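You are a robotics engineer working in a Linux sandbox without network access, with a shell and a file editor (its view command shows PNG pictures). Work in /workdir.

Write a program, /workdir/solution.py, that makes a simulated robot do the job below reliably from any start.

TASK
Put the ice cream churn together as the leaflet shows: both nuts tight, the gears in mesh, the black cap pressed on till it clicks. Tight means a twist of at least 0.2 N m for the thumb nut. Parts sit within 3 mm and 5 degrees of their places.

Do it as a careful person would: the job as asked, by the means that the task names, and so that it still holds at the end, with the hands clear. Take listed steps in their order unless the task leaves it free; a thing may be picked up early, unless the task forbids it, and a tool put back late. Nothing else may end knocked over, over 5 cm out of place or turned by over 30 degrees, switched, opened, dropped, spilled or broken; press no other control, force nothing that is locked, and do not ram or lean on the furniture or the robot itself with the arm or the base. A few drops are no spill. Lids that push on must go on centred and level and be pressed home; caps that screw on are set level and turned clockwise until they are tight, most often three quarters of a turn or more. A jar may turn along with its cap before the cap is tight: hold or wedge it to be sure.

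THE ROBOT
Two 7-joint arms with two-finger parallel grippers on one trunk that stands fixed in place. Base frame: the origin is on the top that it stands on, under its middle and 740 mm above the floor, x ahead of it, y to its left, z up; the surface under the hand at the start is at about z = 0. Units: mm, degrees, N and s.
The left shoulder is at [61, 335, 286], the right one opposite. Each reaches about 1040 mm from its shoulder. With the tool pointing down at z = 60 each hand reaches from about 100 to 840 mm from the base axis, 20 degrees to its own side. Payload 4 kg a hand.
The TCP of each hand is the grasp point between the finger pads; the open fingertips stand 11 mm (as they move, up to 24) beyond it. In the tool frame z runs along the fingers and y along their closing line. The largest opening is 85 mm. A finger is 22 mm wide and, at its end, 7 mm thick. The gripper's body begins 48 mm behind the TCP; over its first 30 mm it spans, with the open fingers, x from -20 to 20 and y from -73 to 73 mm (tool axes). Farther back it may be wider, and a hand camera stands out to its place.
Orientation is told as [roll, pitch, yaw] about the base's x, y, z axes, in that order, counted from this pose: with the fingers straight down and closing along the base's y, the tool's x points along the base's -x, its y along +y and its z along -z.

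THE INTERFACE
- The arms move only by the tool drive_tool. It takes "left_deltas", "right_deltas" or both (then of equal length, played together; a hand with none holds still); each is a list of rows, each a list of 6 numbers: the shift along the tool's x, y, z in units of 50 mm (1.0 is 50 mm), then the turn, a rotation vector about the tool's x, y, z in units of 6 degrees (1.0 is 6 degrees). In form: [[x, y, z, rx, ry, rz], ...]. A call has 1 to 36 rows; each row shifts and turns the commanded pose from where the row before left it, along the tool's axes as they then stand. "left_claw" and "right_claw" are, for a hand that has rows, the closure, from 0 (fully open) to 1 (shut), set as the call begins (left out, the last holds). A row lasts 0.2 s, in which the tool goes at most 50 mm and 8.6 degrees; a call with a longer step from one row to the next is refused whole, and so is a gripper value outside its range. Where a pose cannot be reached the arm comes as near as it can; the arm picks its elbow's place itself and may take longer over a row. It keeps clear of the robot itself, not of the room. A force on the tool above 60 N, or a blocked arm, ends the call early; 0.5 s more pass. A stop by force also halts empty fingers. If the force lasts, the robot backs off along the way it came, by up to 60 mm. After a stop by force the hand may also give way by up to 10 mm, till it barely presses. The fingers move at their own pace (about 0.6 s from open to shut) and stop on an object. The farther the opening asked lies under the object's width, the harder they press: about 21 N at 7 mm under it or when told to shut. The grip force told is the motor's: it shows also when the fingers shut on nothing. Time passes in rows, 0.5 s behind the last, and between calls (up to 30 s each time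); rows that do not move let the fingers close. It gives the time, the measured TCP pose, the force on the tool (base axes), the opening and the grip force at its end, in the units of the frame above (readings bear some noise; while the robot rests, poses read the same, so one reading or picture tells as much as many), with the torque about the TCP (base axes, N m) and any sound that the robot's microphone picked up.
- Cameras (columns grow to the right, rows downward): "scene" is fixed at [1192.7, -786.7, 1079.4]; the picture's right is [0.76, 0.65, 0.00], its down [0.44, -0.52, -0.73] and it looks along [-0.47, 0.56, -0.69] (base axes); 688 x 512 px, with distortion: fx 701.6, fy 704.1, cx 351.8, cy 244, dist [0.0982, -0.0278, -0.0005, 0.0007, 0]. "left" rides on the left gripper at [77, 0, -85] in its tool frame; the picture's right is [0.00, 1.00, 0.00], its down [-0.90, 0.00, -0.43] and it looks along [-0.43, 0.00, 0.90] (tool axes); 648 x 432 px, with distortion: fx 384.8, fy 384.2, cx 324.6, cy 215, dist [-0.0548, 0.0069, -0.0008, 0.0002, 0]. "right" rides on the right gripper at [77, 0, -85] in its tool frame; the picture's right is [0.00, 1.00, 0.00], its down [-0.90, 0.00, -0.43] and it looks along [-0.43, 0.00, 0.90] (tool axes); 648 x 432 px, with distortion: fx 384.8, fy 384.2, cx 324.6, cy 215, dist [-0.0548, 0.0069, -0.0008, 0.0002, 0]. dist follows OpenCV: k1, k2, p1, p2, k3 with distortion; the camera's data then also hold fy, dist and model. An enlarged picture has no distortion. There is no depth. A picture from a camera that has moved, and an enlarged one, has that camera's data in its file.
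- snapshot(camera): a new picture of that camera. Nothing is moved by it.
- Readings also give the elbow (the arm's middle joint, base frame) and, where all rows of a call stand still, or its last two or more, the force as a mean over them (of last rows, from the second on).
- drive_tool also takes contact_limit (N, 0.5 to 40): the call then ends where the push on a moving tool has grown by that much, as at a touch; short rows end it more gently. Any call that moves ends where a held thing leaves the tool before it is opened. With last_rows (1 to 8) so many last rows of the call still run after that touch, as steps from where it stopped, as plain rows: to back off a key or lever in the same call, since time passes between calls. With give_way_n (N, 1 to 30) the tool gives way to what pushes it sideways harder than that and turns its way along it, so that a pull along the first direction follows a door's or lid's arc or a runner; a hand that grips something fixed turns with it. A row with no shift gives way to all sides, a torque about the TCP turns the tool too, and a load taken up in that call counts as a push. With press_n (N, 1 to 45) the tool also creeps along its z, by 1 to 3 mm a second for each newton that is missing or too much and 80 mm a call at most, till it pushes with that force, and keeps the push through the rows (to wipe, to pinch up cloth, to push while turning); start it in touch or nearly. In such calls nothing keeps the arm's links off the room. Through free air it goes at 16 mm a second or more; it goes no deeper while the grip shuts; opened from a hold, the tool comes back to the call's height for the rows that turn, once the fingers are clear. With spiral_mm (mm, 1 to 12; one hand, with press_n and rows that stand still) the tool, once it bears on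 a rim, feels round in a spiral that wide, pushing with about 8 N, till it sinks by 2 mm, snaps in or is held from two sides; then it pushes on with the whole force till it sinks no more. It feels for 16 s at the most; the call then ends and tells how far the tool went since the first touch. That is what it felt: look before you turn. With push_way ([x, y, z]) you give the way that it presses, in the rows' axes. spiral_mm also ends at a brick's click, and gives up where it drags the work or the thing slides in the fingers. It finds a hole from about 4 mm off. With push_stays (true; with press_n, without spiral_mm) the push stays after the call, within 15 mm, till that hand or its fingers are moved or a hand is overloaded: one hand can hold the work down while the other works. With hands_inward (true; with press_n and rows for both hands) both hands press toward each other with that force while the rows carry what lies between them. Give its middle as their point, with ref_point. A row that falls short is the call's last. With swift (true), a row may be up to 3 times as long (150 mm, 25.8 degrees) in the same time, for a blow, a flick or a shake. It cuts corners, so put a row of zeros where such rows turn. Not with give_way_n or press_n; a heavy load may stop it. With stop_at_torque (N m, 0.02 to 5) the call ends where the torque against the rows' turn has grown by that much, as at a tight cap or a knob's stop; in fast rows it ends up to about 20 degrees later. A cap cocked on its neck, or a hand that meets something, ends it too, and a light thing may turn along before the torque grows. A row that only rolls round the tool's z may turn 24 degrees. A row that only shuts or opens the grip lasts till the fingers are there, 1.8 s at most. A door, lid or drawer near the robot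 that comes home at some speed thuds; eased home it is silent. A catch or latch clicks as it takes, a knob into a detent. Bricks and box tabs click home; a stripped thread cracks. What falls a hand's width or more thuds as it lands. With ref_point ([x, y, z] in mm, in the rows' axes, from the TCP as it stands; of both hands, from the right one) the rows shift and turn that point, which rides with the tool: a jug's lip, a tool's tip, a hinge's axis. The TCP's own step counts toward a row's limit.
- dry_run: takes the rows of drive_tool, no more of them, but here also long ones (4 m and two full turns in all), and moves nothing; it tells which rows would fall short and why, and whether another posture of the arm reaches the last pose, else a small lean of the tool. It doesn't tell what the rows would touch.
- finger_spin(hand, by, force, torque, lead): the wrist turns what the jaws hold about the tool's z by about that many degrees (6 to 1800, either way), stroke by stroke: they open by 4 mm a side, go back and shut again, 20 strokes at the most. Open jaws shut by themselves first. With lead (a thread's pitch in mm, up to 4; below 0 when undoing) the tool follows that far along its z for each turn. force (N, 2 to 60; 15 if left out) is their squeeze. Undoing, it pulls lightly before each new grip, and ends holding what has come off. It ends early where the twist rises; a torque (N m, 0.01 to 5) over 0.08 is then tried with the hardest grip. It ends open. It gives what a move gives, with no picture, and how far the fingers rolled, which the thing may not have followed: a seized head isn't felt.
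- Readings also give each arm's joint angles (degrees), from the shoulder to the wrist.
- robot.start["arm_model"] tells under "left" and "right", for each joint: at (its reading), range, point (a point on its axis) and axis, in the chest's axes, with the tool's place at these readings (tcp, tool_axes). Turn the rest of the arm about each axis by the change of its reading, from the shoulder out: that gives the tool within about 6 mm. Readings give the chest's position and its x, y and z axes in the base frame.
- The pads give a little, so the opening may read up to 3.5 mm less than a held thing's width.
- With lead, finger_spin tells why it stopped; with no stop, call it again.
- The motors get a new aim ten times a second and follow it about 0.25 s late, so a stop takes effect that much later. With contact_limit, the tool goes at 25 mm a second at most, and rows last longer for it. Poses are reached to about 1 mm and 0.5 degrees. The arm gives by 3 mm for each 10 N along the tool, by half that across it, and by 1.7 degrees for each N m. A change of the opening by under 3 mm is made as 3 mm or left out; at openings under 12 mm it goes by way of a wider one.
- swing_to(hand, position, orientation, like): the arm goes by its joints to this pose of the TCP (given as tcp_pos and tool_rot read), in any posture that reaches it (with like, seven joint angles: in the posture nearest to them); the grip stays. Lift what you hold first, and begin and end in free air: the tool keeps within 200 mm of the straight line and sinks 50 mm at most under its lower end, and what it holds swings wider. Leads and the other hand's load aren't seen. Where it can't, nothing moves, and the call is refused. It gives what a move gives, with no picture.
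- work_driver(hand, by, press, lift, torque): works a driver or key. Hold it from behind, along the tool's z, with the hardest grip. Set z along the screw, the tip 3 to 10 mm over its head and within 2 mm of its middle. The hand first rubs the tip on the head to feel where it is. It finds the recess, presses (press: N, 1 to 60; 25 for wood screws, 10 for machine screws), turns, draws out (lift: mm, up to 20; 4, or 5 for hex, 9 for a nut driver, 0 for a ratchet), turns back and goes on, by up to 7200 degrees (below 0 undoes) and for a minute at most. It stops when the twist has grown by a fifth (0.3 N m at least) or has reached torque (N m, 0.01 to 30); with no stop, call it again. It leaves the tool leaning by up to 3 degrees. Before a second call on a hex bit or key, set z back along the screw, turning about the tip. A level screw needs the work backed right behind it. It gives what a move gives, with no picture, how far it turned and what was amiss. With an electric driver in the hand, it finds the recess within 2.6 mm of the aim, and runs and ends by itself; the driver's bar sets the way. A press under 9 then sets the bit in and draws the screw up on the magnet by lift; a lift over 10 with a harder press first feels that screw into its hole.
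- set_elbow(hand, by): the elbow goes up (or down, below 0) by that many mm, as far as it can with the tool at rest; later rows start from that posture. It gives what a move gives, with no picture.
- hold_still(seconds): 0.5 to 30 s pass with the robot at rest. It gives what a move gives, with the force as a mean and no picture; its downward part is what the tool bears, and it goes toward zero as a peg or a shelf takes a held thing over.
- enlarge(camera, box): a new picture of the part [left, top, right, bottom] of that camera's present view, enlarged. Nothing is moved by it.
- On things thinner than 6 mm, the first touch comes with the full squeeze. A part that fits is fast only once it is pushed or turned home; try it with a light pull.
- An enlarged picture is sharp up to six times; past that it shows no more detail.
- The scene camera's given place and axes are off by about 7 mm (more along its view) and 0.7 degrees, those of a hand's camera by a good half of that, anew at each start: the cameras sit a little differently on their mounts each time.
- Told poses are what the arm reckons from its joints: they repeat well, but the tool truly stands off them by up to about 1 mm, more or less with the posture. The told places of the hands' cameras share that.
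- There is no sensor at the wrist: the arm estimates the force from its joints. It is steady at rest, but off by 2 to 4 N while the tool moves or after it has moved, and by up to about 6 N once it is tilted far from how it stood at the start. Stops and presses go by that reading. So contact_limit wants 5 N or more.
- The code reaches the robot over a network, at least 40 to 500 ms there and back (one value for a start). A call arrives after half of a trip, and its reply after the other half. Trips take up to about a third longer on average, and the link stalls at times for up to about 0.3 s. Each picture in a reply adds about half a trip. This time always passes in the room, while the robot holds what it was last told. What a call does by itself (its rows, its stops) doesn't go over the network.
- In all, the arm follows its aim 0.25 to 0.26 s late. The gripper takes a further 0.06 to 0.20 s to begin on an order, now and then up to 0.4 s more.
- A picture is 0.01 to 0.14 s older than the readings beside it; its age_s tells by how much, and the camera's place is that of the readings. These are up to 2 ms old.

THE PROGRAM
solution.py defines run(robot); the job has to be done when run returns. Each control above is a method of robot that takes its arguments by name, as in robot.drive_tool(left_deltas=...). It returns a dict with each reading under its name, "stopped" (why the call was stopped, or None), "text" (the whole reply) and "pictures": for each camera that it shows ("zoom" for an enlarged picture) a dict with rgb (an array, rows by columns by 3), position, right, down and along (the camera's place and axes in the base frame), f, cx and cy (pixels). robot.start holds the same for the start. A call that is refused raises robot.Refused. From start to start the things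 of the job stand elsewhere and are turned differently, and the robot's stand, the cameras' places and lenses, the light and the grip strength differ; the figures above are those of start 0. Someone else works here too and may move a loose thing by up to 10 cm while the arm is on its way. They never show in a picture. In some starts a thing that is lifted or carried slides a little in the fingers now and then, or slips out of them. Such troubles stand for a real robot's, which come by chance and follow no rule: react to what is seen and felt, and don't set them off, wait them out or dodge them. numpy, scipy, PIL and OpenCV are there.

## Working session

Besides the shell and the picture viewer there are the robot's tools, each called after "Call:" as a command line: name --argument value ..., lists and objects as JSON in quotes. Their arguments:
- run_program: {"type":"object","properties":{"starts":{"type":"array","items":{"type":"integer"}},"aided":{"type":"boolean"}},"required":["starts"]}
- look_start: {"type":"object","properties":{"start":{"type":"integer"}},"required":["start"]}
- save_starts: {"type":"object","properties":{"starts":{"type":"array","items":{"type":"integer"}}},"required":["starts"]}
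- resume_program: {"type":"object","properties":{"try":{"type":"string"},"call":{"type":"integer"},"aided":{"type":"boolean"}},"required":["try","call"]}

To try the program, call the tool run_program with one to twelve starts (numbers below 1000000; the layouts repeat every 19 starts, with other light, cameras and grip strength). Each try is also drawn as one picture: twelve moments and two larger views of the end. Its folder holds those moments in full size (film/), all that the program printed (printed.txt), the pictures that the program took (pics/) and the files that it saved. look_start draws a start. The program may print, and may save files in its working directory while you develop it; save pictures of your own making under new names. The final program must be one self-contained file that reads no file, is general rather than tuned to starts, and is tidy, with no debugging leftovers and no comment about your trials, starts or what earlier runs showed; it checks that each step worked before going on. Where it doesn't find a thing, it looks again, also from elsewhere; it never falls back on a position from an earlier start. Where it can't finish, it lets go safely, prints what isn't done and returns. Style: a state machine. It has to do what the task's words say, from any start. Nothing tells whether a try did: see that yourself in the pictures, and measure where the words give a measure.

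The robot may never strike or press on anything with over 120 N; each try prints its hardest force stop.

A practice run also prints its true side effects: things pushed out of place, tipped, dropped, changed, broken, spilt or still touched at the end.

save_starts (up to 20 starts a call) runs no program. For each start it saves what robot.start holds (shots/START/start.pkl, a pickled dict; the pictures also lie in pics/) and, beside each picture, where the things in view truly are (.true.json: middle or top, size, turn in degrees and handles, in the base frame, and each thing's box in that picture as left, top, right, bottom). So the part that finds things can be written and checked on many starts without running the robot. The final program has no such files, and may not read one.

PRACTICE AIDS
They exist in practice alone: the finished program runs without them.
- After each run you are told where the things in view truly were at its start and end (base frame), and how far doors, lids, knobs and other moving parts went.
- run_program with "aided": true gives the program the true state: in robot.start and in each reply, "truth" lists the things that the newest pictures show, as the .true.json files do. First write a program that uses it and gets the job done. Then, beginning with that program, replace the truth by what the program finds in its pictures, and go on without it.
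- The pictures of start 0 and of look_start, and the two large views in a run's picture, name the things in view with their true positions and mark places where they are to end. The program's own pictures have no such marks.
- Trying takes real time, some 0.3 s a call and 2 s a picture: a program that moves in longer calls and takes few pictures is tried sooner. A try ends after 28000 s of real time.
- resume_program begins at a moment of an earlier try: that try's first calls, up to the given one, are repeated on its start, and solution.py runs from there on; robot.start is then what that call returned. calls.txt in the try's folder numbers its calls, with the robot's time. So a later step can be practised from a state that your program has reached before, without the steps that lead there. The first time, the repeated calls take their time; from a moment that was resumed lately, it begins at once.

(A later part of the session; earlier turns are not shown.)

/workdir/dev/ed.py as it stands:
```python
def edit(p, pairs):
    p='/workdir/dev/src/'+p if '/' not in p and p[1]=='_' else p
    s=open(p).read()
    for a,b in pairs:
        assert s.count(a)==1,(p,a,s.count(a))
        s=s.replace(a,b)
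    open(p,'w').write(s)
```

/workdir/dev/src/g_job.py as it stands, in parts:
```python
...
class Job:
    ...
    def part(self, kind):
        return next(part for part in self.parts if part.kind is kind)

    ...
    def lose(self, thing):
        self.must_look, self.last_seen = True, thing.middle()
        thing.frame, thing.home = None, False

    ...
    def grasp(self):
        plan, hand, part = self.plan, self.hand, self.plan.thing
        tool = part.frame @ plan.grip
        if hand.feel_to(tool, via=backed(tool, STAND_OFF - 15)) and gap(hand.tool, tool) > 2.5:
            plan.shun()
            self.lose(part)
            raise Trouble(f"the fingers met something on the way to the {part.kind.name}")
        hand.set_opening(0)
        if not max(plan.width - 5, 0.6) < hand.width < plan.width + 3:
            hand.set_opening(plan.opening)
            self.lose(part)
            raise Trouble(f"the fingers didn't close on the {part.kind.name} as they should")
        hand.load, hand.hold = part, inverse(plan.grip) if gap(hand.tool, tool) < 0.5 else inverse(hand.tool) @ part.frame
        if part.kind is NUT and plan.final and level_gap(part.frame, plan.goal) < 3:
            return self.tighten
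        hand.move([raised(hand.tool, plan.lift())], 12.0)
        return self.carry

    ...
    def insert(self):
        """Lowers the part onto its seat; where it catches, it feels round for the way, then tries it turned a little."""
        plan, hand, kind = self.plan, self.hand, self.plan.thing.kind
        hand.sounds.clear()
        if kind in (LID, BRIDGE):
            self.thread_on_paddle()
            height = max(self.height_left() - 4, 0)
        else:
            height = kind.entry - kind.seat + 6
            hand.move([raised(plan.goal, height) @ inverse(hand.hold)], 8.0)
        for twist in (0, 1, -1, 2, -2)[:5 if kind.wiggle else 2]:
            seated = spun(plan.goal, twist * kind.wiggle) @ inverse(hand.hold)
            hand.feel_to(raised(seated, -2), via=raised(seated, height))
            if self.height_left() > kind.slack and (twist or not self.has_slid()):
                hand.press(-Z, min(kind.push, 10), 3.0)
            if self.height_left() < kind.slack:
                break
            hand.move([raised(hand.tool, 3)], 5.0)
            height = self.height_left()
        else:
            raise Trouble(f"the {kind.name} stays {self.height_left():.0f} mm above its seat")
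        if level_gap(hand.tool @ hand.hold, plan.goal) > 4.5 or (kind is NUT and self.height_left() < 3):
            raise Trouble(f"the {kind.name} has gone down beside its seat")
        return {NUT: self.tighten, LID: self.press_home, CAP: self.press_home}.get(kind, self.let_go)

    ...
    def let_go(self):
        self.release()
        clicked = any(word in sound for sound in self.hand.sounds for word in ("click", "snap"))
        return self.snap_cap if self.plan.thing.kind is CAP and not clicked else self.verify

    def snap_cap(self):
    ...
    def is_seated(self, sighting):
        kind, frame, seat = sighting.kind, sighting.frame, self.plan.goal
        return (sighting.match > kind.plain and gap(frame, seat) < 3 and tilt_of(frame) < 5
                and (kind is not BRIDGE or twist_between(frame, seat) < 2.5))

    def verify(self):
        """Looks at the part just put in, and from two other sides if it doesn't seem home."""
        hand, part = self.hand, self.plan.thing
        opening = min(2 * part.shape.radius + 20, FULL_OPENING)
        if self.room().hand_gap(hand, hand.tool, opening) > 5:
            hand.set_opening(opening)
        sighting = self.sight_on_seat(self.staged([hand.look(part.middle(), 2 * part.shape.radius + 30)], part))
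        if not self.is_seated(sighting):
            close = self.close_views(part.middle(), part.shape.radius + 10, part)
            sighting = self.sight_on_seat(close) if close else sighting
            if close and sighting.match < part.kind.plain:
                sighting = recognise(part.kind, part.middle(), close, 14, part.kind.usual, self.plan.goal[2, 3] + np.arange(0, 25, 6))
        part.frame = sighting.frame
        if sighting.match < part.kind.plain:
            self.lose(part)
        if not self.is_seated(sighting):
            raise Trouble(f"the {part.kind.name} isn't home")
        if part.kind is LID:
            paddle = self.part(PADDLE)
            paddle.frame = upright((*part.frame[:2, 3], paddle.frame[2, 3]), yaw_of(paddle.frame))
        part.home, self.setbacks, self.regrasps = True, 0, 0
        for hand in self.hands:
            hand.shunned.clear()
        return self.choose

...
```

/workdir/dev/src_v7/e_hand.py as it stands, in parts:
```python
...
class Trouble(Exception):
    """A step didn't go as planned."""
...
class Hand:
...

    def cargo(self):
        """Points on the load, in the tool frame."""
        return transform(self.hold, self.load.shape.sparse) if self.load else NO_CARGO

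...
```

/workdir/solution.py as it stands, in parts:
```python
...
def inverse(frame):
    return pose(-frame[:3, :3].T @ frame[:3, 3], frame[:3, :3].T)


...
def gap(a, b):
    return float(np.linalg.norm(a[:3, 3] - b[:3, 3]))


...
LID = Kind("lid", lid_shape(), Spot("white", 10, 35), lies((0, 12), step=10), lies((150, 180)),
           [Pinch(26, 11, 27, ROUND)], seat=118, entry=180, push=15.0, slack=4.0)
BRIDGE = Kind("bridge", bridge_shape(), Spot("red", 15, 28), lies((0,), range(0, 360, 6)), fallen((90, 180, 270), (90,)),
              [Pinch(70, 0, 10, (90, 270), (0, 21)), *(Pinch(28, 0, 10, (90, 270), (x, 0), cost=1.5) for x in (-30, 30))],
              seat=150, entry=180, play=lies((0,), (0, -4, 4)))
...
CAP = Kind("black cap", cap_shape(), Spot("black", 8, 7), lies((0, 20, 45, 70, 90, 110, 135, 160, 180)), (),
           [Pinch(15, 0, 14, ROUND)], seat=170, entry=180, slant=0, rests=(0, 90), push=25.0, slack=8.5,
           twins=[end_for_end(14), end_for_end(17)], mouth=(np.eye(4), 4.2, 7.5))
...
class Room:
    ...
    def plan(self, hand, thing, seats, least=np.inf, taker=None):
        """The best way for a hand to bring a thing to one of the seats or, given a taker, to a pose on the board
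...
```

```bash
cd /workdir/dev; python3 - <<'EOF'
from ed import edit
edit('e_hand.py',[
('''    def cargo(self):
''','''    def has_clicked(self):
        return any(word in sound for sound in self.sounds for word in ("click", "snap"))

    def cargo(self):
''')])
edit('g_job.py',[
('''        clicked = any(word in sound for sound in self.hand.sounds for word in ("click", "snap"))
        return self.snap_cap if self.plan.thing.kind is CAP and not clicked else self.verify
''','''        return self.snap_cap if self.plan.thing.kind is CAP and not self.hand.has_clicked() else self.verify
'''),
('''        """Looks at the part just put in, and from two other sides if it doesn't seem home."""''',
 '''        """Looks at the part just put in, and from two other sides if it doesn't seem home. The cap has to have clicked."""'''),
('''        if sighting.match < part.kind.plain:
            self.lose(part)
        if not self.is_seated(sighting):
            raise Trouble(f"the {part.kind.name} isn't home")
''','''        if not (hand.has_clicked() if part.kind is CAP else self.is_seated(sighting)):
            if sighting.match < part.kind.plain:
                self.lose(part)
            raise Trouble(f"the {part.kind.name} isn't home")
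'''),
('''        hand.load, hand.hold = part, inverse(plan.grip) if gap(hand.tool, tool) < 0.5 else inverse(hand.tool) @ part.frame
''','''        hand.load, hand.hold = part, inverse(plan.grip) if gap(hand.tool, tool) < 0.5 else inverse(hand.tool) @ part.frame
        hand.sounds.clear()
'''),
('''        hand.sounds.clear()
        if kind in (LID, BRIDGE):''','''        if kind in (LID, BRIDGE):'''),
])
EOF
echo '{"max_setbacks":9,"max_time":3000,"go_on":false}' > dev.json; ./build.sh harness.py trace.py; python3 -c "import ast;ast.parse(open('/workdir/solution.py').read())"; grep -h "heard" ../runs/01[1-8]*/log.txt | sed "s/.*'heard': //" | cut -c1-60 | sort | uniq -c
```

```text
     17 'snap'}
      2 'thud', 'stops so far': '2, the hardest at 74 N'}
     44 'thud'}
```

Call:
run_program --starts '[205,207,212,213,214,215,216,217,218,219,220,221]'

```text
start 205: the program ran to its end; ended at 1271 s after 440 calls; force stops 0; side effects: none; picture: runs/020_start205/film.png
truly, at the start (base frame, mm): steel canister middle [231.0, -209.0, 69.0], turned 164.0 degrees; freezer block middle [495.0, -148.0, 64.0], turned -135.0 degrees; freezer block middle [433.0, -211.0, 64.0], turned 45.0 degrees; freezer block middle [389.0, -57.0, 64.0], turned 45.0 degrees; freezer block middle [273.0, -94.0, 64.0], turned 18.0 degrees; churn paddle middle [675.0, 258.0, 94.0], turned 45.0 degrees; white canister lid middle [349.0, -368.0, 21.0], turned 63.0 degrees; red bridge middle [672.0, 135.0, 36.0], turned -45.0 degrees; small gear middle [832.0, 337.0, 12.0], turned -49.0 degrees; crank gear middle [716.0, 207.0, 31.0], turned 134.0 degrees; thumb nut middle [712.0, -6.0, 19.0], turned -26.0 degrees; thumb nut middle [606.0, 258.0, 19.0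], turned -148.0 degrees; pin cap middle [716.0, 367.0, 20.0], turned -132.0 degrees; ice cream churn leaflet middle [355.0, 275.0, 133.0], turned 60.0 degrees; churn pail middle [527.0, 32.0, 95.0], turned 45.0 degrees; ice cream churn board middle [548.0, 11.0, 17.0], turned 45.0 degrees
truly, at the end (base frame, mm): steel canister middle [527.0, 33.0, 79.0], turned -150.0 degrees; freezer block middle [470.0, 33.0, 74.0], turned -180.0 degrees; freezer block middle [528.0, -25.0, 74.0], turned -90.0 degrees; freezer block middle [583.0, 32.0, 74.0], turned 0.0 degrees; freezer block middle [528.0, 89.0, 74.0], turned 90.0 degrees; white canister lid middle [527.0, 33.0, 143.0], turned 172.0 degrees; red bridge middle [512.0, 47.0, 176.0], turned 45.0 degrees; small gear middle [527.0, 33.0, 181.0], turned 16.0 degrees; crank gear middle [496.0, 63.0, 191.0], turned 105.0 degrees; thumb nut middle [589.0, 95.0, 178.0], turned -49.0 degrees; thumb nut middle [464.0, -30.0, 178.0], turned 155.0 degrees; pin cap middle [497.0, 63.0, 190.0], turned -171.0 degrees; ice cream churn leaflet middle [355.0, 275.0, 133.0], turned 60.0 degrees
The churn is put together.

start 207: the program ran to its end; ended at 2336 s after 634 calls; force stops 0; side effects: none; picture: runs/020_start207/film.png
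truly, at the start (base frame, mm): steel canister middle [552.0, -369.0, 69.0], turned 174.0 degrees; freezer block middle [662.0, -180.0, 64.0], turned 75.0 degrees; freezer block middle [655.0, -243.0, 64.0], turned 90.0 degrees; freezer block middle [454.0, -142.0, 64.0], turned -95.0 degrees; freezer block middle [515.0, -233.0, 64.0], turned -90.0 degrees; churn paddle middle [495.0, 260.0, 94.0], turned 90.0 degrees; white canister lid middle [678.0, -338.0, 25.0], turned -149.0 degrees; red bridge middle [580.0, 171.0, 36.0], turned 0.0 degrees; small gear middle [431.0, 227.0, 22.0], turned -148.0 degrees; crank gear middle [495.0, 370.0, 31.0], turned -79.0 degrees; thumb nut middle [722.0, 165.0, 19.0], turned -133.0 degrees; thumb nut middle [528.0, 249.0, 19.0], turned 84.0 degrees; pin cap middle [437.0, 291.0, 20.0], turned 67.0 degrees; ice cream churn leaflet middle [250.0, 16.0, 133.0], turned 78.0 degrees; churn pail middle [550.0, -5.0, 95.0], turned 90.0 degrees; ice cream churn board middle [580.0, -5.0, 17.0], turned 90.0 degrees
truly, at the end (base frame, mm): steel canister middle [567.0, -32.0, 79.0], turned -152.0 degrees; freezer block middle [608.0, 7.0, 74.0], turned 43.0 degrees; freezer block middle [527.0, 9.0, 74.0], turned 134.0 degrees; freezer block middle [526.0, -71.0, 74.0], turned -137.0 degrees; freezer block middle [606.0, -73.0, 74.0], turned -47.0 degrees; churn paddle middle [567.0, -32.0, 108.0], turned 105.0 degrees; white canister lid middle [567.0, -32.0, 143.0], turned -120.0 degrees; red bridge middle [545.0, -31.0, 176.0], turned 89.0 degrees; small gear middle [566.0, -32.0, 181.0], turned -167.0 degrees; crank gear middle [524.0, -31.0, 191.0], turned -122.0 degrees; thumb nut middle [564.0, -120.0, 178.0], turned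 138.0 degrees; thumb nut middle [569.0, 56.0, 178.0], turned 47.0 degrees; pin cap middle [524.0, -31.0, 190.0], turned 113.0 degrees; yellow t-shirt middle [272.0, -609.0, 33.0], its own corners (two of the hem, then the upper outer ends) [[287.0, -565.0, 1.0], [291.0, -620.0, 1.0], [291.0, -708.0, 1.0], [220.0, -564.0, 1.0]], the middle of its top edge [270.0, -639.0, 57.0], 19% lying open
approach: the canister has been moved
approach: the freezer block has been moved
grasp: the fingers met something on the way to the paddle
survey: not every part could be found
align: the canister isn't where it was
approach: the lid has been moved
survey: not every part could be found
survey: not every part could be found
approach: the thumb nut has been moved
approach: the bridge has been moved
approach: the crank gear has been moved
approach: the thumb nut has been moved
approach: the crank gear has been moved
The churn is put together.

start 212: the program ran to its end; ended at 1244 s after 413 calls; force stops 0; side effects: none; picture: runs/020_start212/film.png
truly, at the start (base frame, mm): steel canister middle [480.0, -438.0, 69.0], turned -175.0 degrees; freezer block middle [640.0, -147.0, 64.0], turned -160.0 degrees; freezer block middle [605.0, -293.0, 64.0], turned 90.0 degrees; freezer block middle [465.0, -215.0, 64.0], turned 90.0 degrees; freezer block middle [465.0, -283.0, 64.0], turned -90.0 degrees; churn paddle middle [445.0, 210.0, 94.0], turned 90.0 degrees; white canister lid middle [646.0, -453.0, 25.0], turned -99.0 degrees; red bridge middle [530.0, 121.0, 36.0], turned 0.0 degrees; small gear middle [652.0, 36.0, 22.0], turned -11.0 degrees; crank gear middle [570.0, 239.0, 31.0], turned -174.0 degrees; thumb nut middle [662.0, 244.0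, 19.0], turned 122.0 degrees; thumb nut middle [687.0, 360.0, 12.0], turned 159.0 degrees; pin cap middle [413.0, 254.0, 20.0], turned -79.0 degrees; churn pail middle [500.0, -55.0, 95.0], turned 90.0 degrees; ice cream churn leaflet middle [212.0, -8.0, 133.0], turned 92.0 degrees; ice cream churn board middle [530.0, -55.0, 17.0], turned 90.0 degrees
truly, at the end (base frame, mm): steel canister middle [500.0, -54.0, 79.0], turned -150.0 degrees; freezer block middle [539.0, -13.0, 74.0], turned 44.0 degrees; freezer block middle [461.0, -93.0, 74.0], turned -135.0 degrees; freezer block middle [459.0, -13.0, 74.0], turned 135.0 degrees; freezer block middle [541.0, -93.0, 74.0], turned -45.0 degrees; churn paddle middle [500.0, -54.0, 108.0], turned 60.0 degrees; white canister lid middle [500.0, -54.0, 143.0], turned -53.0 degrees; red bridge middle [479.0, -54.0, 176.0], turned 90.0 degrees; small gear middle [499.0, -54.0, 181.0], turned -29.0 degrees; crank gear middle [457.0, -54.0, 191.0], turned 137.0 degrees; thumb nut middle [500.0, 33.0, 178.0], turned 64.0 degrees; thumb nut middle [500.0, -143.0, 178.0], turned -78.0 degrees; pin cap middle [457.0, -54.0, 190.0], turned -98.0 degrees; yellow t-shirt middle [222.0, -659.0, 33.0], its own corners (two of the hem, then the upper outer ends) [[237.0, -615.0, 1.0], [241.0, -670.0, 1.0], [241.0, -758.0, 1.0], [170.0, -614.0, 1.0]], the middle of its top edge [220.0, -689.0, 57.0], 19% lying open
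approach: the canister isn't where it was
The churn is put together.

start 213: the program ran to its end; ended at 1201 s after 401 calls; force stops 0; side effects: none; picture: runs/020_start213/film.png
truly, at the start (base frame, mm): steel canister middle [499.0, -451.0, 69.0], turned -73.0 degrees; freezer block middle [655.0, -205.0, 64.0], turned -90.0 degrees; freezer block middle [655.0, -293.0, 64.0], turned 90.0 degrees; freezer block middle [515.0, -215.0, 64.0], turned 90.0 degrees; freezer block middle [442.0, -314.0, 64.0], turned 101.0 degrees; churn paddle middle [495.0, 210.0, 94.0], turned 90.0 degrees; white canister lid middle [659.0, -450.0, 25.0], turned -41.0 degrees; red bridge middle [580.0, 121.0, 36.0], turned 0.0 degrees; small gear middle [664.0, 314.0, 22.0], turned -41.0 degrees; crank gear middle [710.0, -21.0, 31.0], turned 40.0 degrees; thumb nut middle [762.0, 217.0, 8.0], turned -112.0 degrees; thumb nut middle [725.0, 119.0, 19.0], turned 157.0 degrees; pin cap middle [456.0, 331.0, 20.0], turned -139.0 degrees; churn pail middle [550.0, -55.0, 95.0], turned 90.0 degrees; ice cream churn board middle [580.0, -55.0, 17.0], turned 90.0 degrees; ice cream churn leaflet middle [257.0, -40.0, 133.0], turned 80.0 degrees
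truly, at the end (base frame, mm): steel canister middle [550.0, -55.0, 79.0], turned -45.0 degrees; freezer block middle [590.0, -95.0, 74.0], turned -45.0 degrees; freezer block middle [592.0, -16.0, 74.0], turned 45.0 degrees; freezer block middle [510.0, -95.0, 74.0], turned -135.0 degrees; freezer block middle [510.0, -15.0, 74.0], turned 135.0 degrees; white canister lid middle [550.0, -55.0, 143.0], turned 1.0 degrees; red bridge middle [529.0, -54.0, 176.0], turned 90.0 degrees; small gear middle [551.0, -55.0, 181.0], turned -109.0 degrees; crank gear middle [508.0, -54.0, 191.0], turned 58.0 degrees; thumb nut middle [550.0, -143.0, 178.0], turned -93.0 degrees; thumb nut middle [550.0, 33.0, 178.0], turned 117.0 degrees; pin cap middle [508.0, -54.0, 190.0], turned 102.0 degrees; yellow t-shirt middle [272.0, -659.0, 33.0], its own corners (two of the hem, then the upper outer ends) [[287.0, -615.0, 1.0], [291.0, -670.0, 1.0], [291.0, -758.0, 1.0], [220.0, -614.0, 1.0]], the middle of its top edge [270.0, -689.0, 57.0], 19% lying open
The churn is put together.

start 214: the program ran to its end; ended at 1248 s after 361 calls; force stops 0; side effects: none; picture: runs/020_start214/film.png
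truly, at the start (base frame, mm): steel canister middle [452.0, -389.0, 63.0], turned -57.0 degrees; freezer block middle [605.0, -105.0, 64.0], turned -90.0 degrees; freezer block middle [605.0, -193.0, 64.0], turned 90.0 degrees; freezer block middle [465.0, -115.0, 64.0], turned 90.0 degrees; freezer block middle [465.0, -183.0, 64.0], turned -90.0 degrees; churn paddle middle [445.0, 310.0, 94.0], turned 90.0 degrees; white canister lid middle [636.0, -318.0, 25.0], turned 48.0 degrees; red bridge middle [530.0, 221.0, 36.0], turned 0.0 degrees; small gear middle [453.0, 454.0, 17.0], turned -34.0 degrees; crank gear middle [578.0, 317.0, 31.0], turned -44.0 degrees; thumb nut middle [677.0, 211.0, 19.0], turned 119.0 degrees; thumb nut middle [394.0, 400.0, 19.0], turned 170.0 degrees; pin cap middle [676.0, 383.0, 20.0], turned 43.0 degrees; ice cream churn leaflet middle [197.0, 45.0, 133.0], turned 94.0 degrees; churn pail middle [500.0, 45.0, 95.0], turned 90.0 degrees; ice cream churn board middle [530.0, 45.0, 17.0], turned 90.0 degrees
truly, at the end (base frame, mm): steel canister middle [501.0, 46.0, 79.0], turned -2.0 degrees; freezer block middle [542.0, 84.0, 74.0], turned 43.0 degrees; freezer block middle [459.0, 4.0, 74.0], turned -136.0 degrees; freezer block middle [463.0, 87.0, 74.0], turned 134.0 degrees; freezer block middle [541.0, 3.0, 74.0], turned -47.0 degrees; white canister lid middle [501.0, 45.0, 143.0], turned 74.0 degrees; red bridge middle [480.0, 46.0, 176.0], turned 88.0 degrees; small gear middle [501.0, 45.0, 181.0], turned -121.0 degrees; crank gear middle [458.0, 47.0, 191.0], turned -82.0 degrees; thumb nut middle [503.0, 133.0, 178.0], turned 79.0 degrees; thumb nut middle [498.0, -43.0, 178.0], turned 88.0 degrees; pin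 cap middle [458.0, 47.0, 190.0], turned 20.0 degrees; yellow t-shirt middle [222.0, -559.0, 33.0], its own corners (two of the hem, then the upper outer ends) [[237.0, -515.0, 1.0], [241.0, -570.0, 1.0], [241.0, -658.0, 1.0], [170.0, -514.0, 1.0]], the middle of its top edge [220.0, -589.0, 57.0], 19% lying open
The churn is put together.

start 215: the program ran to its end; ended at 1808 s after 527 calls; force stops 0; side effects: none; picture: runs/020_start215/film.png
truly, at the start (base frame, mm): steel canister middle [385.0, -375.0, 69.0], turned -175.0 degrees; freezer block middle [555.0, -155.0, 64.0], turned -90.0 degrees; freezer block middle [555.0, -243.0, 64.0], turned 90.0 degrees; freezer block middle [415.0, -165.0, 64.0], turned 90.0 degrees; freezer block middle [375.0, -262.0, 64.0], turned -147.0 degrees; churn paddle middle [395.0, 260.0, 94.0], turned 90.0 degrees; white canister lid middle [622.0, -348.0, 25.0], turned 84.0 degrees; red bridge middle [480.0, 171.0, 36.0], turned 0.0 degrees; small gear middle [625.0, 289.0, 22.0], turned -171.0 degrees; crank gear middle [550.0, 270.0, 31.0], turned 90.0 degrees; thumb nut middle [384.0, 355.0, 19.0], turned 89.0 degrees; thumb nut middle [534.0, 409.0, 12.0], turned -175.0 degrees; pin cap middle [483.0, 351.0, 20.0], turned 71.0 degrees; churn pail middle [450.0, -5.0, 95.0], turned 90.0 degrees; ice cream churn leaflet middle [207.0, 64.0, 133.0], turned 92.0 degrees; ice cream churn board middle [480.0, -5.0, 17.0], turned 90.0 degrees
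truly, at the end (base frame, mm): steel canister middle [449.0, -7.0, 79.0], turned -112.0 degrees; freezer block middle [492.0, -46.0, 74.0], turned -44.0 degrees; freezer block middle [489.0, 35.0, 74.0], turned 46.0 degrees; freezer block middle [410.0, 33.0, 74.0], turned 136.0 degrees; freezer block middle [410.0, -47.0, 74.0], turned -135.0 degrees; churn paddle middle [449.0, -7.0, 108.0], turned 61.0 degrees; white canister lid middle [450.0, -7.0, 143.0], turned 113.0 degrees; red bridge middle [429.0, -7.0, 176.0], turned 91.0 degrees; small gear middle [625.0, 289.0, 22.0], turned -171.0 degrees; crank gear middle [550.0, 270.0, 31.0], turned 90.0 degrees; thumb nut middle [450.0, -94.0, 178.0], turned 21.0 degrees; thumb nut middle [534.0, 409.0, 12.0], turned -175.0 degrees; pin cap middle [483.0, 351.0, 20.0], turned 71.0 degrees; yellow t-shirt middle [172.0, -609.0, 33.0], its own corners (two of the hem, then the upper outer ends) [[187.0, -565.0, 1.0], [191.0, -620.0, 1.0], [191.0, -708.0, 1.0], [120.0, -564.0, 1.0]], the middle of its top edge [170.0, -639.0, 57.0], 19% lying open
approach: the canister has been moved
approach: the canister isn't where it was
verify: the thumb nut isn't home
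survey: not every part could be found
survey: not every part could be found
survey: not every part could be found
Not done: thumb nut, thumb nut, small gear, crank gear, black cap

start 216: the program ran to its end; ended at 1090 s after 356 calls; force stops 0; side effects: none; picture: runs/020_start216/film.png
truly, at the start (base frame, mm): steel canister middle [478.0, -265.0, 69.0], turned -144.0 degrees; freezer block middle [685.0, -36.0, 64.0], turned 155.0 degrees; freezer block middle [655.0, -143.0, 64.0], turned 90.0 degrees; freezer block middle [500.0, -51.0, 64.0], turned -95.0 degrees; freezer block middle [444.0, -162.0, 64.0], turned -80.0 degrees; churn paddle middle [495.0, 360.0, 94.0], turned 90.0 degrees; white canister lid middle [721.0, -295.0, 21.0], turned 28.0 degrees; red bridge middle [580.0, 271.0, 36.0], turned 0.0 degrees; small gear middle [724.0, 353.0, 22.0], turned -176.0 degrees; crank gear middle [435.0, 440.0, 31.0], turned -84.0 degrees; thumb nut middle [677.0, 162.0, 19.0], turned 91.0 degrees; thumb nut middle [585.0, 342.0, 19.0], turned -44.0 degrees; pin cap middle [708.0, 266.0, 20.0], turned 22.0 degrees; ice cream churn leaflet middle [247.0, 89.0, 133.0], turned 86.0 degrees; churn pail middle [550.0, 95.0, 95.0], turned 90.0 degrees; ice cream churn board middle [580.0, 95.0, 17.0], turned 90.0 degrees
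truly, at the end (base frame, mm): steel canister middle [550.0, 94.0, 79.0], turned -135.0 degrees; freezer block middle [591.0, 135.0, 74.0], turned 44.0 degrees; freezer block middle [510.0, 135.0, 74.0], turned 135.0 degrees; freezer block middle [590.0, 54.0, 74.0], turned -45.0 degrees; freezer block middle [510.0, 55.0, 74.0], turned -135.0 degrees; white canister lid middle [551.0, 94.0, 143.0], turned 52.0 degrees; red bridge middle [529.0, 95.0, 176.0], turned 90.0 degrees; small gear middle [551.0, 95.0, 181.0], turned 145.0 degrees; crank gear middle [508.0, 96.0, 191.0], turned -125.0 degrees; thumb nut middle [550.0, 183.0, 178.0], turned 79.0 degrees; thumb nut middle [549.0, 7.0, 178.0], turned -98.0 degrees; pin cap middle [508.0, 95.0, 190.0], turned 66.0 degrees; yellow t-shirt middle [272.0, -509.0, 33.0], its own corners (two of the hem, then the upper outer ends) [[287.0, -465.0, 1.0], [291.0, -520.0, 1.0], [291.0, -608.0, 1.0], [220.0, -464.0, 1.0]], the middle of its top edge [270.0, -539.0, 57.0], 19% lying open
The churn is put together.

start 217: the program ran to its end; ended at 1235 s after 415 calls; force stops 0; side effects: none; picture: runs/020_start217/film.png
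truly, at the start (base frame, mm): steel canister middle [528.0, -348.0, 69.0], turned 161.0 degrees; freezer block middle [655.0, -105.0, 64.0], turned -90.0 degrees; freezer block middle [638.0, -192.0, 64.0], turned -159.0 degrees; freezer block middle [515.0, -115.0, 64.0], turned 90.0 degrees; freezer block middle [513.0, -196.0, 64.0], turned -90.0 degrees; churn paddle middle [495.0, 310.0, 94.0], turned 90.0 degrees; white canister lid middle [671.0, -338.0, 25.0], turned 78.0 degrees; red bridge middle [580.0, 221.0, 36.0], turned 0.0 degrees; small gear middle [729.0, 207.0, 22.0], turned -32.0 degrees; crank gear middle [695.0, 325.0, 31.0], turned 145.0 degrees; thumb nut middle [703.0, 419.0, 19.0], turned 96.0 degrees; thumb nut middle [547.0, 359.0, 19.0], turned 63.0 degrees; pin cap middle [479.0, 468.0, 9.0], turned -44.0 degrees; ice cream churn leaflet middle [259.0, -43.0, 133.0], turned 96.0 degrees; churn pail middle [550.0, 45.0, 95.0], turned 90.0 degrees
truly, at the end (base frame, mm): steel canister middle [550.0, 45.0, 79.0], turned -172.0 degrees; freezer block middle [590.0, 84.0, 74.0], turned 45.0 degrees; freezer block middle [509.0, 5.0, 74.0], turned -135.0 degrees; freezer block middle [509.0, 85.0, 74.0], turned 135.0 degrees; freezer block middle [590.0, 5.0, 74.0], turned -45.0 degrees; churn paddle middle [550.0, 45.0, 108.0], turned 60.0 degrees; white canister lid middle [550.0, 45.0, 143.0], turned 104.0 degrees; red bridge middle [529.0, 44.0, 176.0], turned 90.0 degrees; small gear middle [550.0, 44.0, 181.0], turned -32.0 degrees; crank gear middle [507.0, 45.0, 191.0], turned 115.0 degrees; thumb nut middle [550.0, 133.0, 178.0], turned 47.0 degrees; thumb nut middle [550.0, -43.0, 178.0], turned 4.0 degrees; pin cap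 middle [507.0, 44.0, 190.0], turned -27.0 degrees; yellow t-shirt middle [272.0, -559.0, 33.0], its own corners (two of the hem, then the upper outer ends) [[287.0, -515.0, 1.0], [291.0, -570.0, 1.0], [291.0, -658.0, 1.0], [220.0, -514.0, 1.0]], the middle of its top edge [270.0, -589.0, 57.0], 19% lying open
carry: the lid slipped out of the fingers
The churn is put together.

start 218: the program ran to its end; ended at 1339 s after 412 calls; force stops 0; side effects: none; picture: runs/020_start218/film.png
truly, at the start (base frame, mm): steel canister middle [215.0, -211.0, 69.0], turned -48.0 degrees; freezer block middle [495.0, -148.0, 64.0], turned -135.0 degrees; freezer block middle [433.0, -211.0, 64.0], turned 45.0 degrees; freezer block middle [389.0, -57.0, 64.0], turned 45.0 degrees; freezer block middle [321.0, -88.0, 64.0], turned 36.0 degrees; churn paddle middle [675.0, 258.0, 94.0], turned 45.0 degrees; white canister lid middle [357.0, -320.0, 25.0], turned -108.0 degrees; red bridge middle [672.0, 135.0, 36.0], turned -45.0 degrees; small gear middle [498.0, 170.0, 22.0], turned 168.0 degrees; crank gear middle [817.0, 250.0, 31.0], turned 14.0 degrees; thumb nut middle [592.0, 253.0, 19.0], turned -31.0 degrees; thumb nut middle [712.0, 398.0, 12.0], turned 37.0 degrees; pin cap middle [698.0, 236.0, 20.0], turned -159.0 degrees; churn pail middle [527.0, 32.0, 95.0], turned 45.0 degrees; ice cream churn leaflet middle [379.0, 255.0, 133.0], turned 48.0 degrees; ice cream churn board middle [548.0, 11.0, 17.0], turned 45.0 degrees
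truly, at the end (base frame, mm): steel canister middle [527.0, 31.0, 79.0], turned 0.0 degrees; freezer block middle [470.0, 32.0, 74.0], turned -180.0 degrees; freezer block middle [528.0, -23.0, 74.0], turned -91.0 degrees; freezer block middle [583.0, 32.0, 74.0], turned 0.0 degrees; freezer block middle [527.0, 89.0, 74.0], turned 90.0 degrees; churn paddle middle [527.0, 31.0, 108.0], turned 14.0 degrees; white canister lid middle [527.0, 31.0, 143.0], turned -90.0 degrees; red bridge middle [513.0, 48.0, 176.0], turned 45.0 degrees; small gear middle [527.0, 32.0, 181.0], turned -168.0 degrees; crank gear middle [498.0, 63.0, 191.0], turned 7.0 degrees; thumb nut middle [465.0, -30.0, 178.0], turned -84.0 degrees; thumb nut middle [589.0, 95.0, 178.0], turned 153.0 degrees; pin cap middle [498.0, 63.0, 190.0], turned -127.0 degrees; ice cream churn leaflet middle [379.0, 255.0, 133.0], turned 48.0 degrees
carry: the lid slipped out of the fingers
The churn is put together.

start 219: the program ran to its end; ended at 1480 s after 466 calls; force stops 0; side effects: none; picture: runs/020_start219/film.png
truly, at the start (base frame, mm): steel canister middle [474.0, -334.0, 69.0], turned -60.0 degrees; freezer block middle [630.0, -111.0, 64.0], turned 83.0 degrees; freezer block middle [596.0, -219.0, 64.0], turned 92.0 degrees; freezer block middle [465.0, -115.0, 64.0], turned 90.0 degrees; freezer block middle [415.0, -194.0, 64.0], turned -104.0 degrees; churn paddle middle [445.0, 310.0, 94.0], turned 90.0 degrees; white canister lid middle [610.0, -313.0, 25.0], turned 86.0 degrees; red bridge middle [530.0, 221.0, 36.0], turned 0.0 degrees; small gear middle [349.0, 378.0, 12.0], turned 88.0 degrees; crank gear middle [554.0, 323.0, 31.0],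 turned -141.0 degrees; thumb nut middle [654.0, 68.0, 19.0], turned 66.0 degrees; thumb nut middle [636.0, 479.0, 8.0], turned -26.0 degrees; pin cap middle [679.0, 211.0, 20.0], turned 69.0 degrees; churn pail middle [500.0, 45.0, 95.0], turned 90.0 degrees; ice cream churn leaflet middle [247.0, 6.0, 133.0], turned 91.0 degrees; ice cream churn board middle [530.0, 45.0, 17.0], turned 90.0 degrees
truly, at the end (base frame, mm): steel canister middle [500.0, 45.0, 79.0], turned -30.0 degrees; freezer block middle [540.0, 85.0, 74.0], turned 45.0 degrees; freezer block middle [459.0, 7.0, 74.0], turned -135.0 degrees; freezer block middle [460.0, 85.0, 74.0], turned 135.0 degrees; freezer block middle [540.0, 5.0, 74.0], turned -44.0 degrees; white canister lid middle [500.0, 45.0, 143.0], turned 112.0 degrees; red bridge middle [479.0, 46.0, 176.0], turned 89.0 degrees; small gear middle [500.0, 46.0, 181.0], turned 67.0 degrees; crank gear middle [458.0, 46.0, 191.0], turned -178.0 degrees; thumb nut middle [500.0, -43.0, 178.0], turned 19.0 degrees; thumb nut middle [501.0, 133.0, 178.0], turned -42.0 degrees; pin cap middle [458.0, 46.0, 190.0], turned 26.0 degrees; yellow t-shirt middle [222.0, -559.0, 33.0], its own corners (two of the hem, then the upper outer ends) [[237.0, -515.0, 1.0], [241.0, -570.0, 1.0], [241.0, -658.0, 1.0], [170.0, -514.0, 1.0]], the middle of its top edge [220.0, -589.0, 57.0], 19% lying open
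grasp: the thumb nut slipped out of the fingers
carry: the small gear slipped out of the fingers
The churn is put together.

start 220: the program ran to its end; ended at 1197 s after 374 calls; force stops 0; side effects: none; picture: runs/020_start220/film.png
truly, at the start (base frame, mm): steel canister middle [510.0, -420.0, 69.0], turned 1.0 degrees; freezer block middle [605.0, -205.0, 64.0], turned -90.0 degrees; freezer block middle [605.0, -293.0, 64.0], turned 90.0 degrees; freezer block middle [465.0, -215.0, 64.0], turned 90.0 degrees; freezer block middle [398.0, -329.0, 64.0], turned -45.0 degrees; churn paddle middle [445.0, 210.0, 94.0], turned 90.0 degrees; white canister lid middle [646.0, -402.0, 25.0], turned 63.0 degrees; red bridge middle [530.0, 121.0, 36.0], turned 0.0 degrees; small gear middle [665.0, 292.0, 22.0], turned 82.0 degrees; crank gear middle [430.0, 308.0, 31.0], turned 116.0 degrees; thumb nut middle [641.0, 20.0, 19.0], turned -112.0 degrees; thumb nut middle [481.0, 218.0, 19.0], turned -9.0 degrees; pin cap middle [387.0, 107.0, 20.0], turned 126.0 degrees; churn pail middle [500.0, -55.0, 95.0], turned 90.0 degrees; ice cream churn board middle [530.0, -55.0, 17.0], turned 90.0 degrees; ice cream churn leaflet middle [217.0, -25.0, 133.0], turned 91.0 degrees
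truly, at the end (base frame, mm): steel canister middle [500.0, -54.0, 79.0], turned 45.0 degrees; freezer block middle [538.0, -14.0, 74.0], turned 45.0 degrees; freezer block middle [461.0, -95.0, 74.0], turned -135.0 degrees; freezer block middle [461.0, -15.0, 74.0], turned 135.0 degrees; freezer block middle [539.0, -95.0, 74.0], turned -45.0 degrees; churn paddle middle [500.0, -54.0, 108.0], turned 60.0 degrees; white canister lid middle [500.0, -55.0, 143.0], turned 90.0 degrees; red bridge middle [479.0, -54.0, 176.0], turned 90.0 degrees; small gear middle [500.0, -55.0, 181.0], turned 57.0 degrees; crank gear middle [458.0, -54.0, 191.0], turned 77.0 degrees; thumb nut middle [500.0, 33.0, 178.0], turned -129.0 degrees; thumb nut middle [500.0, -143.0, 178.0], turned -69.0 degrees; pin cap middle [458.0, -54.0, 190.0], turned 118.0 degrees; yellow t-shirt middle [222.0, -659.0, 33.0], its own corners (two of the hem, then the upper outer ends) [[237.0, -615.0, 1.0], [241.0, -670.0, 1.0], [241.0, -758.0, 1.0], [170.0, -614.0, 1.0]], the middle of its top edge [220.0, -689.0, 57.0], 19% lying open
carry: the canister slipped out of the fingers
The churn is put together.

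start 221: the program ran to its end; ended at 1282 s after 433 calls; force stops 0; side effects: none; picture: runs/020_start221/film.png
truly, at the start (base frame, mm): steel canister middle [515.0, -331.0, 69.0], turned -29.0 degrees; freezer block middle [655.0, -105.0, 64.0], turned -90.0 degrees; freezer block middle [641.0, -197.0, 64.0], turned -103.0 degrees; freezer block middle [515.0, -115.0, 64.0], turned 90.0 degrees; freezer block middle [515.0, -183.0, 64.0], turned -90.0 degrees; churn paddle middle [495.0, 310.0, 94.0], turned 90.0 degrees; white canister lid middle [652.0, -331.0, 25.0], turned 126.0 degrees; red bridge middle [580.0, 221.0, 36.0], turned 0.0 degrees; small gear middle [700.0, 397.0, 22.0], turned -165.0 degrees; crank gear middle [581.0, 328.0, 31.0], turned -55.0 degrees; thumb nut middle [719.0, 347.0, 19.0], turned -146.0 degrees; thumb nut middle [535.0, 459.0, 12.0], turned -5.0 degrees; pin cap middle [468.0, 307.0, 20.0], turned -28.0 degrees; ice cream churn leaflet middle [290.0, 6.0, 133.0], turned 86.0 degrees; churn pail middle [550.0, 45.0, 95.0], turned 90.0 degrees; ice cream churn board middle [580.0, 45.0, 17.0], turned 90.0 degrees
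truly, at the end (base frame, mm): steel canister middle [550.0, 47.0, 79.0], turned 0.0 degrees; freezer block middle [589.0, 86.0, 74.0], turned 45.0 degrees; freezer block middle [509.0, 6.0, 74.0], turned -135.0 degrees; freezer block middle [508.0, 86.0, 74.0], turned 137.0 degrees; freezer block middle [588.0, 6.0, 74.0], turned -45.0 degrees; white canister lid middle [550.0, 47.0, 143.0], turned 150.0 degrees; red bridge middle [528.0, 46.0, 176.0], turned 90.0 degrees; small gear middle [550.0, 46.0, 181.0], turned 147.0 degrees; crank gear middle [506.0, 46.0, 191.0], turned -65.0 degrees; thumb nut middle [550.0, 133.0, 178.0], turned 170.0 degrees; thumb nut middle [549.0, -43.0, 178.0], turned -71.0 degrees; pin cap middle [507.0, 46.0, 190.0], turned -16.0 degrees; yellow t-shirt middle [272.0, -559.0, 33.0], its own corners (two of the hem, then the upper outer ends) [[287.0, -515.0, 1.0], [291.0, -570.0, 1.0], [291.0, -658.0, 1.0], [220.0, -514.0, 1.0]], the middle of its top edge [270.0, -589.0, 57.0], 19% lying open
grasp: the fingers met something on the way to the small gear
grasp: the small gear slipped out of the fingers
carry: the black cap slipped out of the fingers
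The churn is put together.
```

```bash
cd /workdir/dev; cat lv.py; grep -n "STATE\|TROUBLE\|GONE" ../runs/020_start215/log.txt | cut -c1-170 | sed -n '1,12p;60,110p'
```

```text
import sys,re
d=sys.argv[1]; a=int(sys.argv[2]) if len(sys.argv)>2 else 0; b=int(sys.argv[3]) if len(sys.argv)>3 else 10**9
mode=sys.argv[4] if len(sys.argv)>4 else ''
import glob
lastn=lastk=None
kindof=lambda t:t.split()[1].split('_')[-1]
d=glob.glob('/workdir/runs/'+d.replace(':','_start'))[0]
for l in open(d+'/log.txt'):
    m=re.match(r'\[(\d+) (\d+)s r(\d+) c(\d+)\]\s*(.*)',l)
    if not m:
        if a<=n<=b and not re.match(r'(left_|right_|chest|fingers|strokes|stopped)',l): print(l.rstrip()[:200])
        continue
    n=int(m[1]); t=m[5]
    if not a<=n<=b: continue
    if t.startswith('time_s'): continue
    if t.startswith('TRACK') and n==lastn and kindof(t)==lastk: continue
    lastn,lastk=n,(kindof(t) if t.startswith('TRACK') else '')
    t=re.sub(r'stopped in row .{0,20}: the force on the tool changed.*?(tool got|measured one)','TOUCH',t)
    t=re.sub(r'^(TRACK|HELD) (\d+)_\d+_(track|held)_',r'\1 \2 ',t)
    call=re.match(r'(drive_tool|set_elbow|finger_spin|hold_still|swing_to)',t)
    special=call and re.search(r'stopped|heard|contact|press|finger_spin|reach',t)
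    if 'a' not in mode and ((call and not special) or t.startswith('RECOG') and 'r' not in mode): continue
    if t.startswith('STATE') and not t.startswith(('STATE approach','STATE survey')) and 'a' not in mode: continue
    t=re.sub(r"'(left|right)_deltas': ",'n',t); t=re.sub(r"'(left|right)_claw': ",'claw ',t); t=t.replace('drive_tool ','').replace("'",'').replace('; the commanded pose is now the measured one','').replace('freezer block','block').replace('freezerblock','block')
    t=re.sub(r' j \[.*?\]','',t) if 'j' not in mode else t
    t=re.sub(r'push_way: \[.*?\]','',t); t=re.sub(r'\s+',' ',t).replace(', ',' ').replace('[ ','[').replace(' ]',']')
    print(f'{n} {m[2]}s'+(f' r{m[3]} c{m[4]}' if 't' in mode else ''),t[:int(330)])
1:[0 0s r0 c2] STATE get_ready
5:[3 8s r8 c2] STATE survey
87:[84 282s r687 c128] STATE choose
88:[84 282s r688 c128] STATE approach plan right canister final from (386.5 -381.2 2.6 yaw -0.0 tilt 0.4) lean 0 grip [ 37.21 -13.54 121.41] goal (447.8 -5.6 20.9 yaw 45.
92:[88 290s r703 c130] TROUBLE approach the canister has been moved
93:[88 290s r703 c130] STATE recover canister
95:[89 293s r706 c130] STATE choose canister
96:[89 293s r707 c131] STATE approach plan right canister final from (382.8 -373.4 2.6 yaw -0.5 tilt 0.6) lean 1 grip [ 37.21 -13.54 121.41] goal (447.8 -5.6 20.9 yaw 45.
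100:[93 298s r719 c132] TROUBLE approach the canister isn't where it was
101:[93 298s r719 c132] STATE recover canister
103:[94 302s r722 c132] STATE choose canister
104:[94 302s r722 c132] STATE survey canister
308:[251 744s r1542 c228] STATE verify paddle
355:[253 746s r1551 c233] STATE choose paddle
356:[253 746s r1553 c235] STATE approach plan right lid final from (625.0 -346.3 9.8 yaw 0.0 tilt 1.1) lean 1 grip [ 0.    0.   37.03] goal (452.5 -7.5 129.1 yaw 30.0 til
362:[259 767s r1577 c236] STATE grasp lid
366:[262 775s r1588 c236] STATE carry lid
369:[264 782s r1600 c236] STATE align lid
376:[272 793s r1633 c239] STATE insert lid
380:[275 804s r1653 c239] STATE press_home lid
382:[276 806s r1660 c239] STATE let_go lid
385:[278 810s r1668 c239] STATE verify lid
390:[280 812s r1672 c240] STATE choose lid
391:[280 812s r1673 c240] STATE approach plan right bridge final from (480.2 152.0 14.8 yaw -0.1 tilt 1.0) lean 1 grip [ 0.   21.   17.47] goal (449.7 -5.6 161.1 yaw 90.0
395:[284 820s r1687 c241] STATE grasp bridge
399:[287 829s r1702 c241] STATE carry bridge
402:[289 836s r1714 c242] STATE align bridge
409:[297 848s r1746 c246] STATE insert bridge
413:[300 858s r1765 c246] STATE let_go bridge
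416:[302 862s r1772 c246] STATE verify bridge
427:[304 864s r1777 c248] STATE choose bridge
428:[304 864s r1779 c249] STATE approach plan left thumb nut final from (384.6 357.0 8.2 yaw 0.4 tilt 1.1) lean 1 grip [ 0.    0.   28.09] goal (449.3 -93.4 171.0 yaw -45
433:[309 880s r1800 c250] STATE grasp thumb nut
437:[312 888s r1812 c250] STATE carry thumb nut
440:[314 896s r1827 c251] STATE align thumb nut
446:[320 906s r1851 c253] STATE insert thumb nut
453:[326 926s r1913 c254] STATE tighten thumb nut
462:[334 1114s r2376 c254] STATE verify thumb nut
485:[340 1124s r2401 c262] TROUBLE verify the thumb nut isn't home
486:[340 1124s r2401 c262] STATE recover thumb nut
488:[341 1133s r2410 c262] STATE choose thumb nut
489:[341 1133s r2410 c262] STATE survey thumb nut
530:[392 1305s r2729 c320] TROUBLE survey not every part could be found
531:[392 1305s r2729 c320] STATE recover thumb nut
533:[393 1308s r2732 c320] STATE choose thumb nut
534:[393 1308s r2732 c320] STATE survey thumb nut
589:[456 1550s r3147 c424] TROUBLE survey not every part could be found
590:[456 1550s r3147 c424] STATE recover thumb nut
592:[457 1554s r3150 c424] STATE choose thumb nut
593:[457 1554s r3150 c424] STATE survey thumb nut
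655:[527 1807s r3568 c535] TROUBLE survey not every part could be found
656:[527 1807s r3568 c535] STATE give_up thumb nut
```

```bash
cd /workdir/dev; grep -n "STATE\|TROUBLE\|GONE" ../runs/020_start207/log.txt | grep -v "STATE carry\|STATE let_go\|STATE choose\|STATE recover\|STATE insert\|STATE verify" | cut -c1-190 | head -60
```

```text
1:[0 0s r0 c1] STATE get_ready
6:[4 12s r13 c1] STATE survey
76:[59 230s r641 c131] STATE approach plan right canister final from (552.5 -372.6 1.5 yaw 1.2 tilt 0.8) lean 1 grip [  6.88  39.   118.41] goal (549.0 -4.4 21.0 yaw 44.6 tilt 0.0)
80:[63 243s r657 c132] TROUBLE approach the canister has been moved
84:[64 246s r662 c133] STATE approach plan right canister final from (543.8 -371.9 0.5 yaw 1.6 tilt 0.2) lean 0 grip [  6.88  39.   115.41] goal (549.0 -4.4 21.0 yaw 44.6 tilt 0.0)
88:[68 250s r672 c134] STATE grasp canister
95:[73 266s r700 c136] STATE align canister
113:[85 288s r756 c142] STATE approach plan right freezer block final from (452.0 -147.0 9.1 yaw -95.5 tilt 0.6) lean 1 grip [ -4.     0.   113.92] goal (505.8 -50.0 20.8 yaw -135.2 tilt 0.0
117:[89 297s r771 c143] STATE grasp freezer block
124:[94 310s r793 c144] STATE align freezer block
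141:[105 333s r846 c149] STATE approach plan right freezer block final from (513.2 -238.1 9.1 yaw -90.5 tilt 0.3) lean 0 grip [ -4.     0.   113.92] goal (593.6 -50.1 20.9 yaw -45.1 tilt 0.0
146:[110 343s r862 c150] STATE grasp freezer block
153:[115 357s r882 c151] STATE align freezer block
170:[126 379s r929 c155] STATE approach plan right freezer block final from (650.8 -236.3 9.9 yaw 88.1 tilt 1.0) lean 1 grip [ -4.     0.   113.92] goal (506.2 37.5 20.5 yaw 134.9 tilt 0.0)
174:[130 387s r942 c157] STATE grasp freezer block
181:[135 401s r963 c158] STATE align freezer block
198:[146 424s r1007 c162] STATE approach plan right freezer block final from (656.9 -172.0 11.4 yaw 74.3 tilt 1.3) lean 1 grip [ -4.     0.   113.92] goal (594.2 37.0 20.7 yaw 44.9 tilt 0.0)
202:[150 431s r1020 c163] TROUBLE approach the freezer block has been moved
206:[151 434s r1024 c164] STATE approach plan right freezer block final from (663.1 -176.6 10.8 yaw 74.9 tilt 0.4) lean 0 grip [ -4.     0.   113.92] goal (594.2 37.0 20.7 yaw 44.9 tilt 0.0)
210:[155 438s r1032 c165] STATE grasp freezer block
217:[160 451s r1053 c165] STATE align freezer block
234:[171 473s r1099 c169] STATE approach plan left paddle final from (377.2 3.4 75.1 yaw 20.0 tilt 104.6) lean 53 grip [ 17.69  -0.   165.21] goal (550.2 -6.7 25.2 yaw -150.0 tilt 0.0)
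239:[176 489s r1126 c170] STATE grasp paddle
241:[177 492s r1134 c170] TROUBLE grasp the fingers met something on the way to the paddle
245:[178 495s r1140 c170] STATE survey paddle
355:[222 912s r1996 c548] TROUBLE survey not every part could be found
359:[223 943s r2023 c548] STATE survey paddle
368:[231 964s r2057 c554] STATE approach plan left paddle final from (514.1 236.0 12.7 yaw 100.2 tilt 3.4) lean 3 grip [  0.     0.   167.43] goal (550.2 -6.7 25.2 yaw 75.0 tilt 0.0)
372:[234 971s r2067 c554] STATE grasp paddle
379:[239 986s r2093 c556] STATE align paddle
385:[245 994s r2113 c558] TROUBLE align the canister isn't where it was
388:[246 997s r2116 c558] STATE put_back paddle
392:[248 1002s r2127 c559] STATE set_down paddle
401:[256 1016s r2156 c562] STATE survey paddle
409:[261 1031s r2181 c567] STATE approach plan left paddle final from (514.1 235.6 13.0 yaw 100.3 tilt 3.3) lean 12 grip [ -0.     3.22 167.  ] goal (565.0 -29.8 26.0 yaw 105.0 tilt 0.0)
413:[264 1040s r2194 c568] STATE grasp paddle
420:[269 1054s r2216 c568] STATE align paddle
480:[281 1079s r2281 c582] STATE approach plan right lid final from (675.0 -338.1 8.0 yaw -0.2 tilt 0.8) lean 1 grip [ 0.    0.   37.03] goal (566.8 -30.3 129.0 yaw 45.0 tilt 0.0)
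484:[285 1100s r2305 c582] GONE 119_285_gone_lid
485:[285 1100s r2305 c582] TROUBLE approach the lid has been moved
489:[286 1103s r2308 c582] STATE survey lid
512:[321 1204s r2482 c600] TROUBLE survey not every part could be found
516:[322 1207s r2485 c600] STATE survey lid
544:[360 1338s r2722 c618] TROUBLE survey not every part could be found
548:[361 1341s r2725 c618] STATE survey lid
561:[371 1372s r2784 c626] STATE approach plan right lid final from (688.4 -368.1 11.1 yaw -0.1 tilt 0.1) lean 0 grip [ 0.    0.   37.03] goal (566.8 -30.3 129.0 yaw 30.0 tilt 0.0)
565:[374 1379s r2793 c627] STATE grasp lid
572:[379 1394s r2818 c627] STATE align lid
583:[390 1415s r2868 c631] STATE press_home lid
594:[395 1421s r2887 c632] STATE approach plan left bridge final from (576.6 150.8 20.0 yaw -0.3 tilt 3.5) lean 3 grip [ 0.   21.   15.47] goal (564.3 -29.5 161.0 yaw 88.4 tilt 0.0)
597:[398 1432s r2902 c633] GONE 135_398_gone_thumbnut
598:[398 1432s r2902 c633] GONE 136_398_gone_smallgear
599:[398 1432s r2902 c633] GONE 137_398_gone_crankgear
600:[398 1432s r2902 c633] GONE 138_398_gone_blackcap
601:[398 1432s r2902 c633] TROUBLE approach the thumb nut has been moved
605:[399 1436s r2905 c633] STATE survey bridge
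627:[420 1503s r3024 c675] STATE approach plan left bridge final from (576.6 150.8 20.0 yaw -0.3 tilt 3.5) lean 3 grip [ 0.   21.   15.47] goal (564.3 -29.5 161.0 yaw 88.4 tilt 0.0)
629:[422 1511s r3033 c675] GONE 146_422_gone_bridge
630:[422 1511s r3033 c675] TROUBLE approach the bridge has been moved
634:[423 1514s r3036 c675] STATE survey bridge
```

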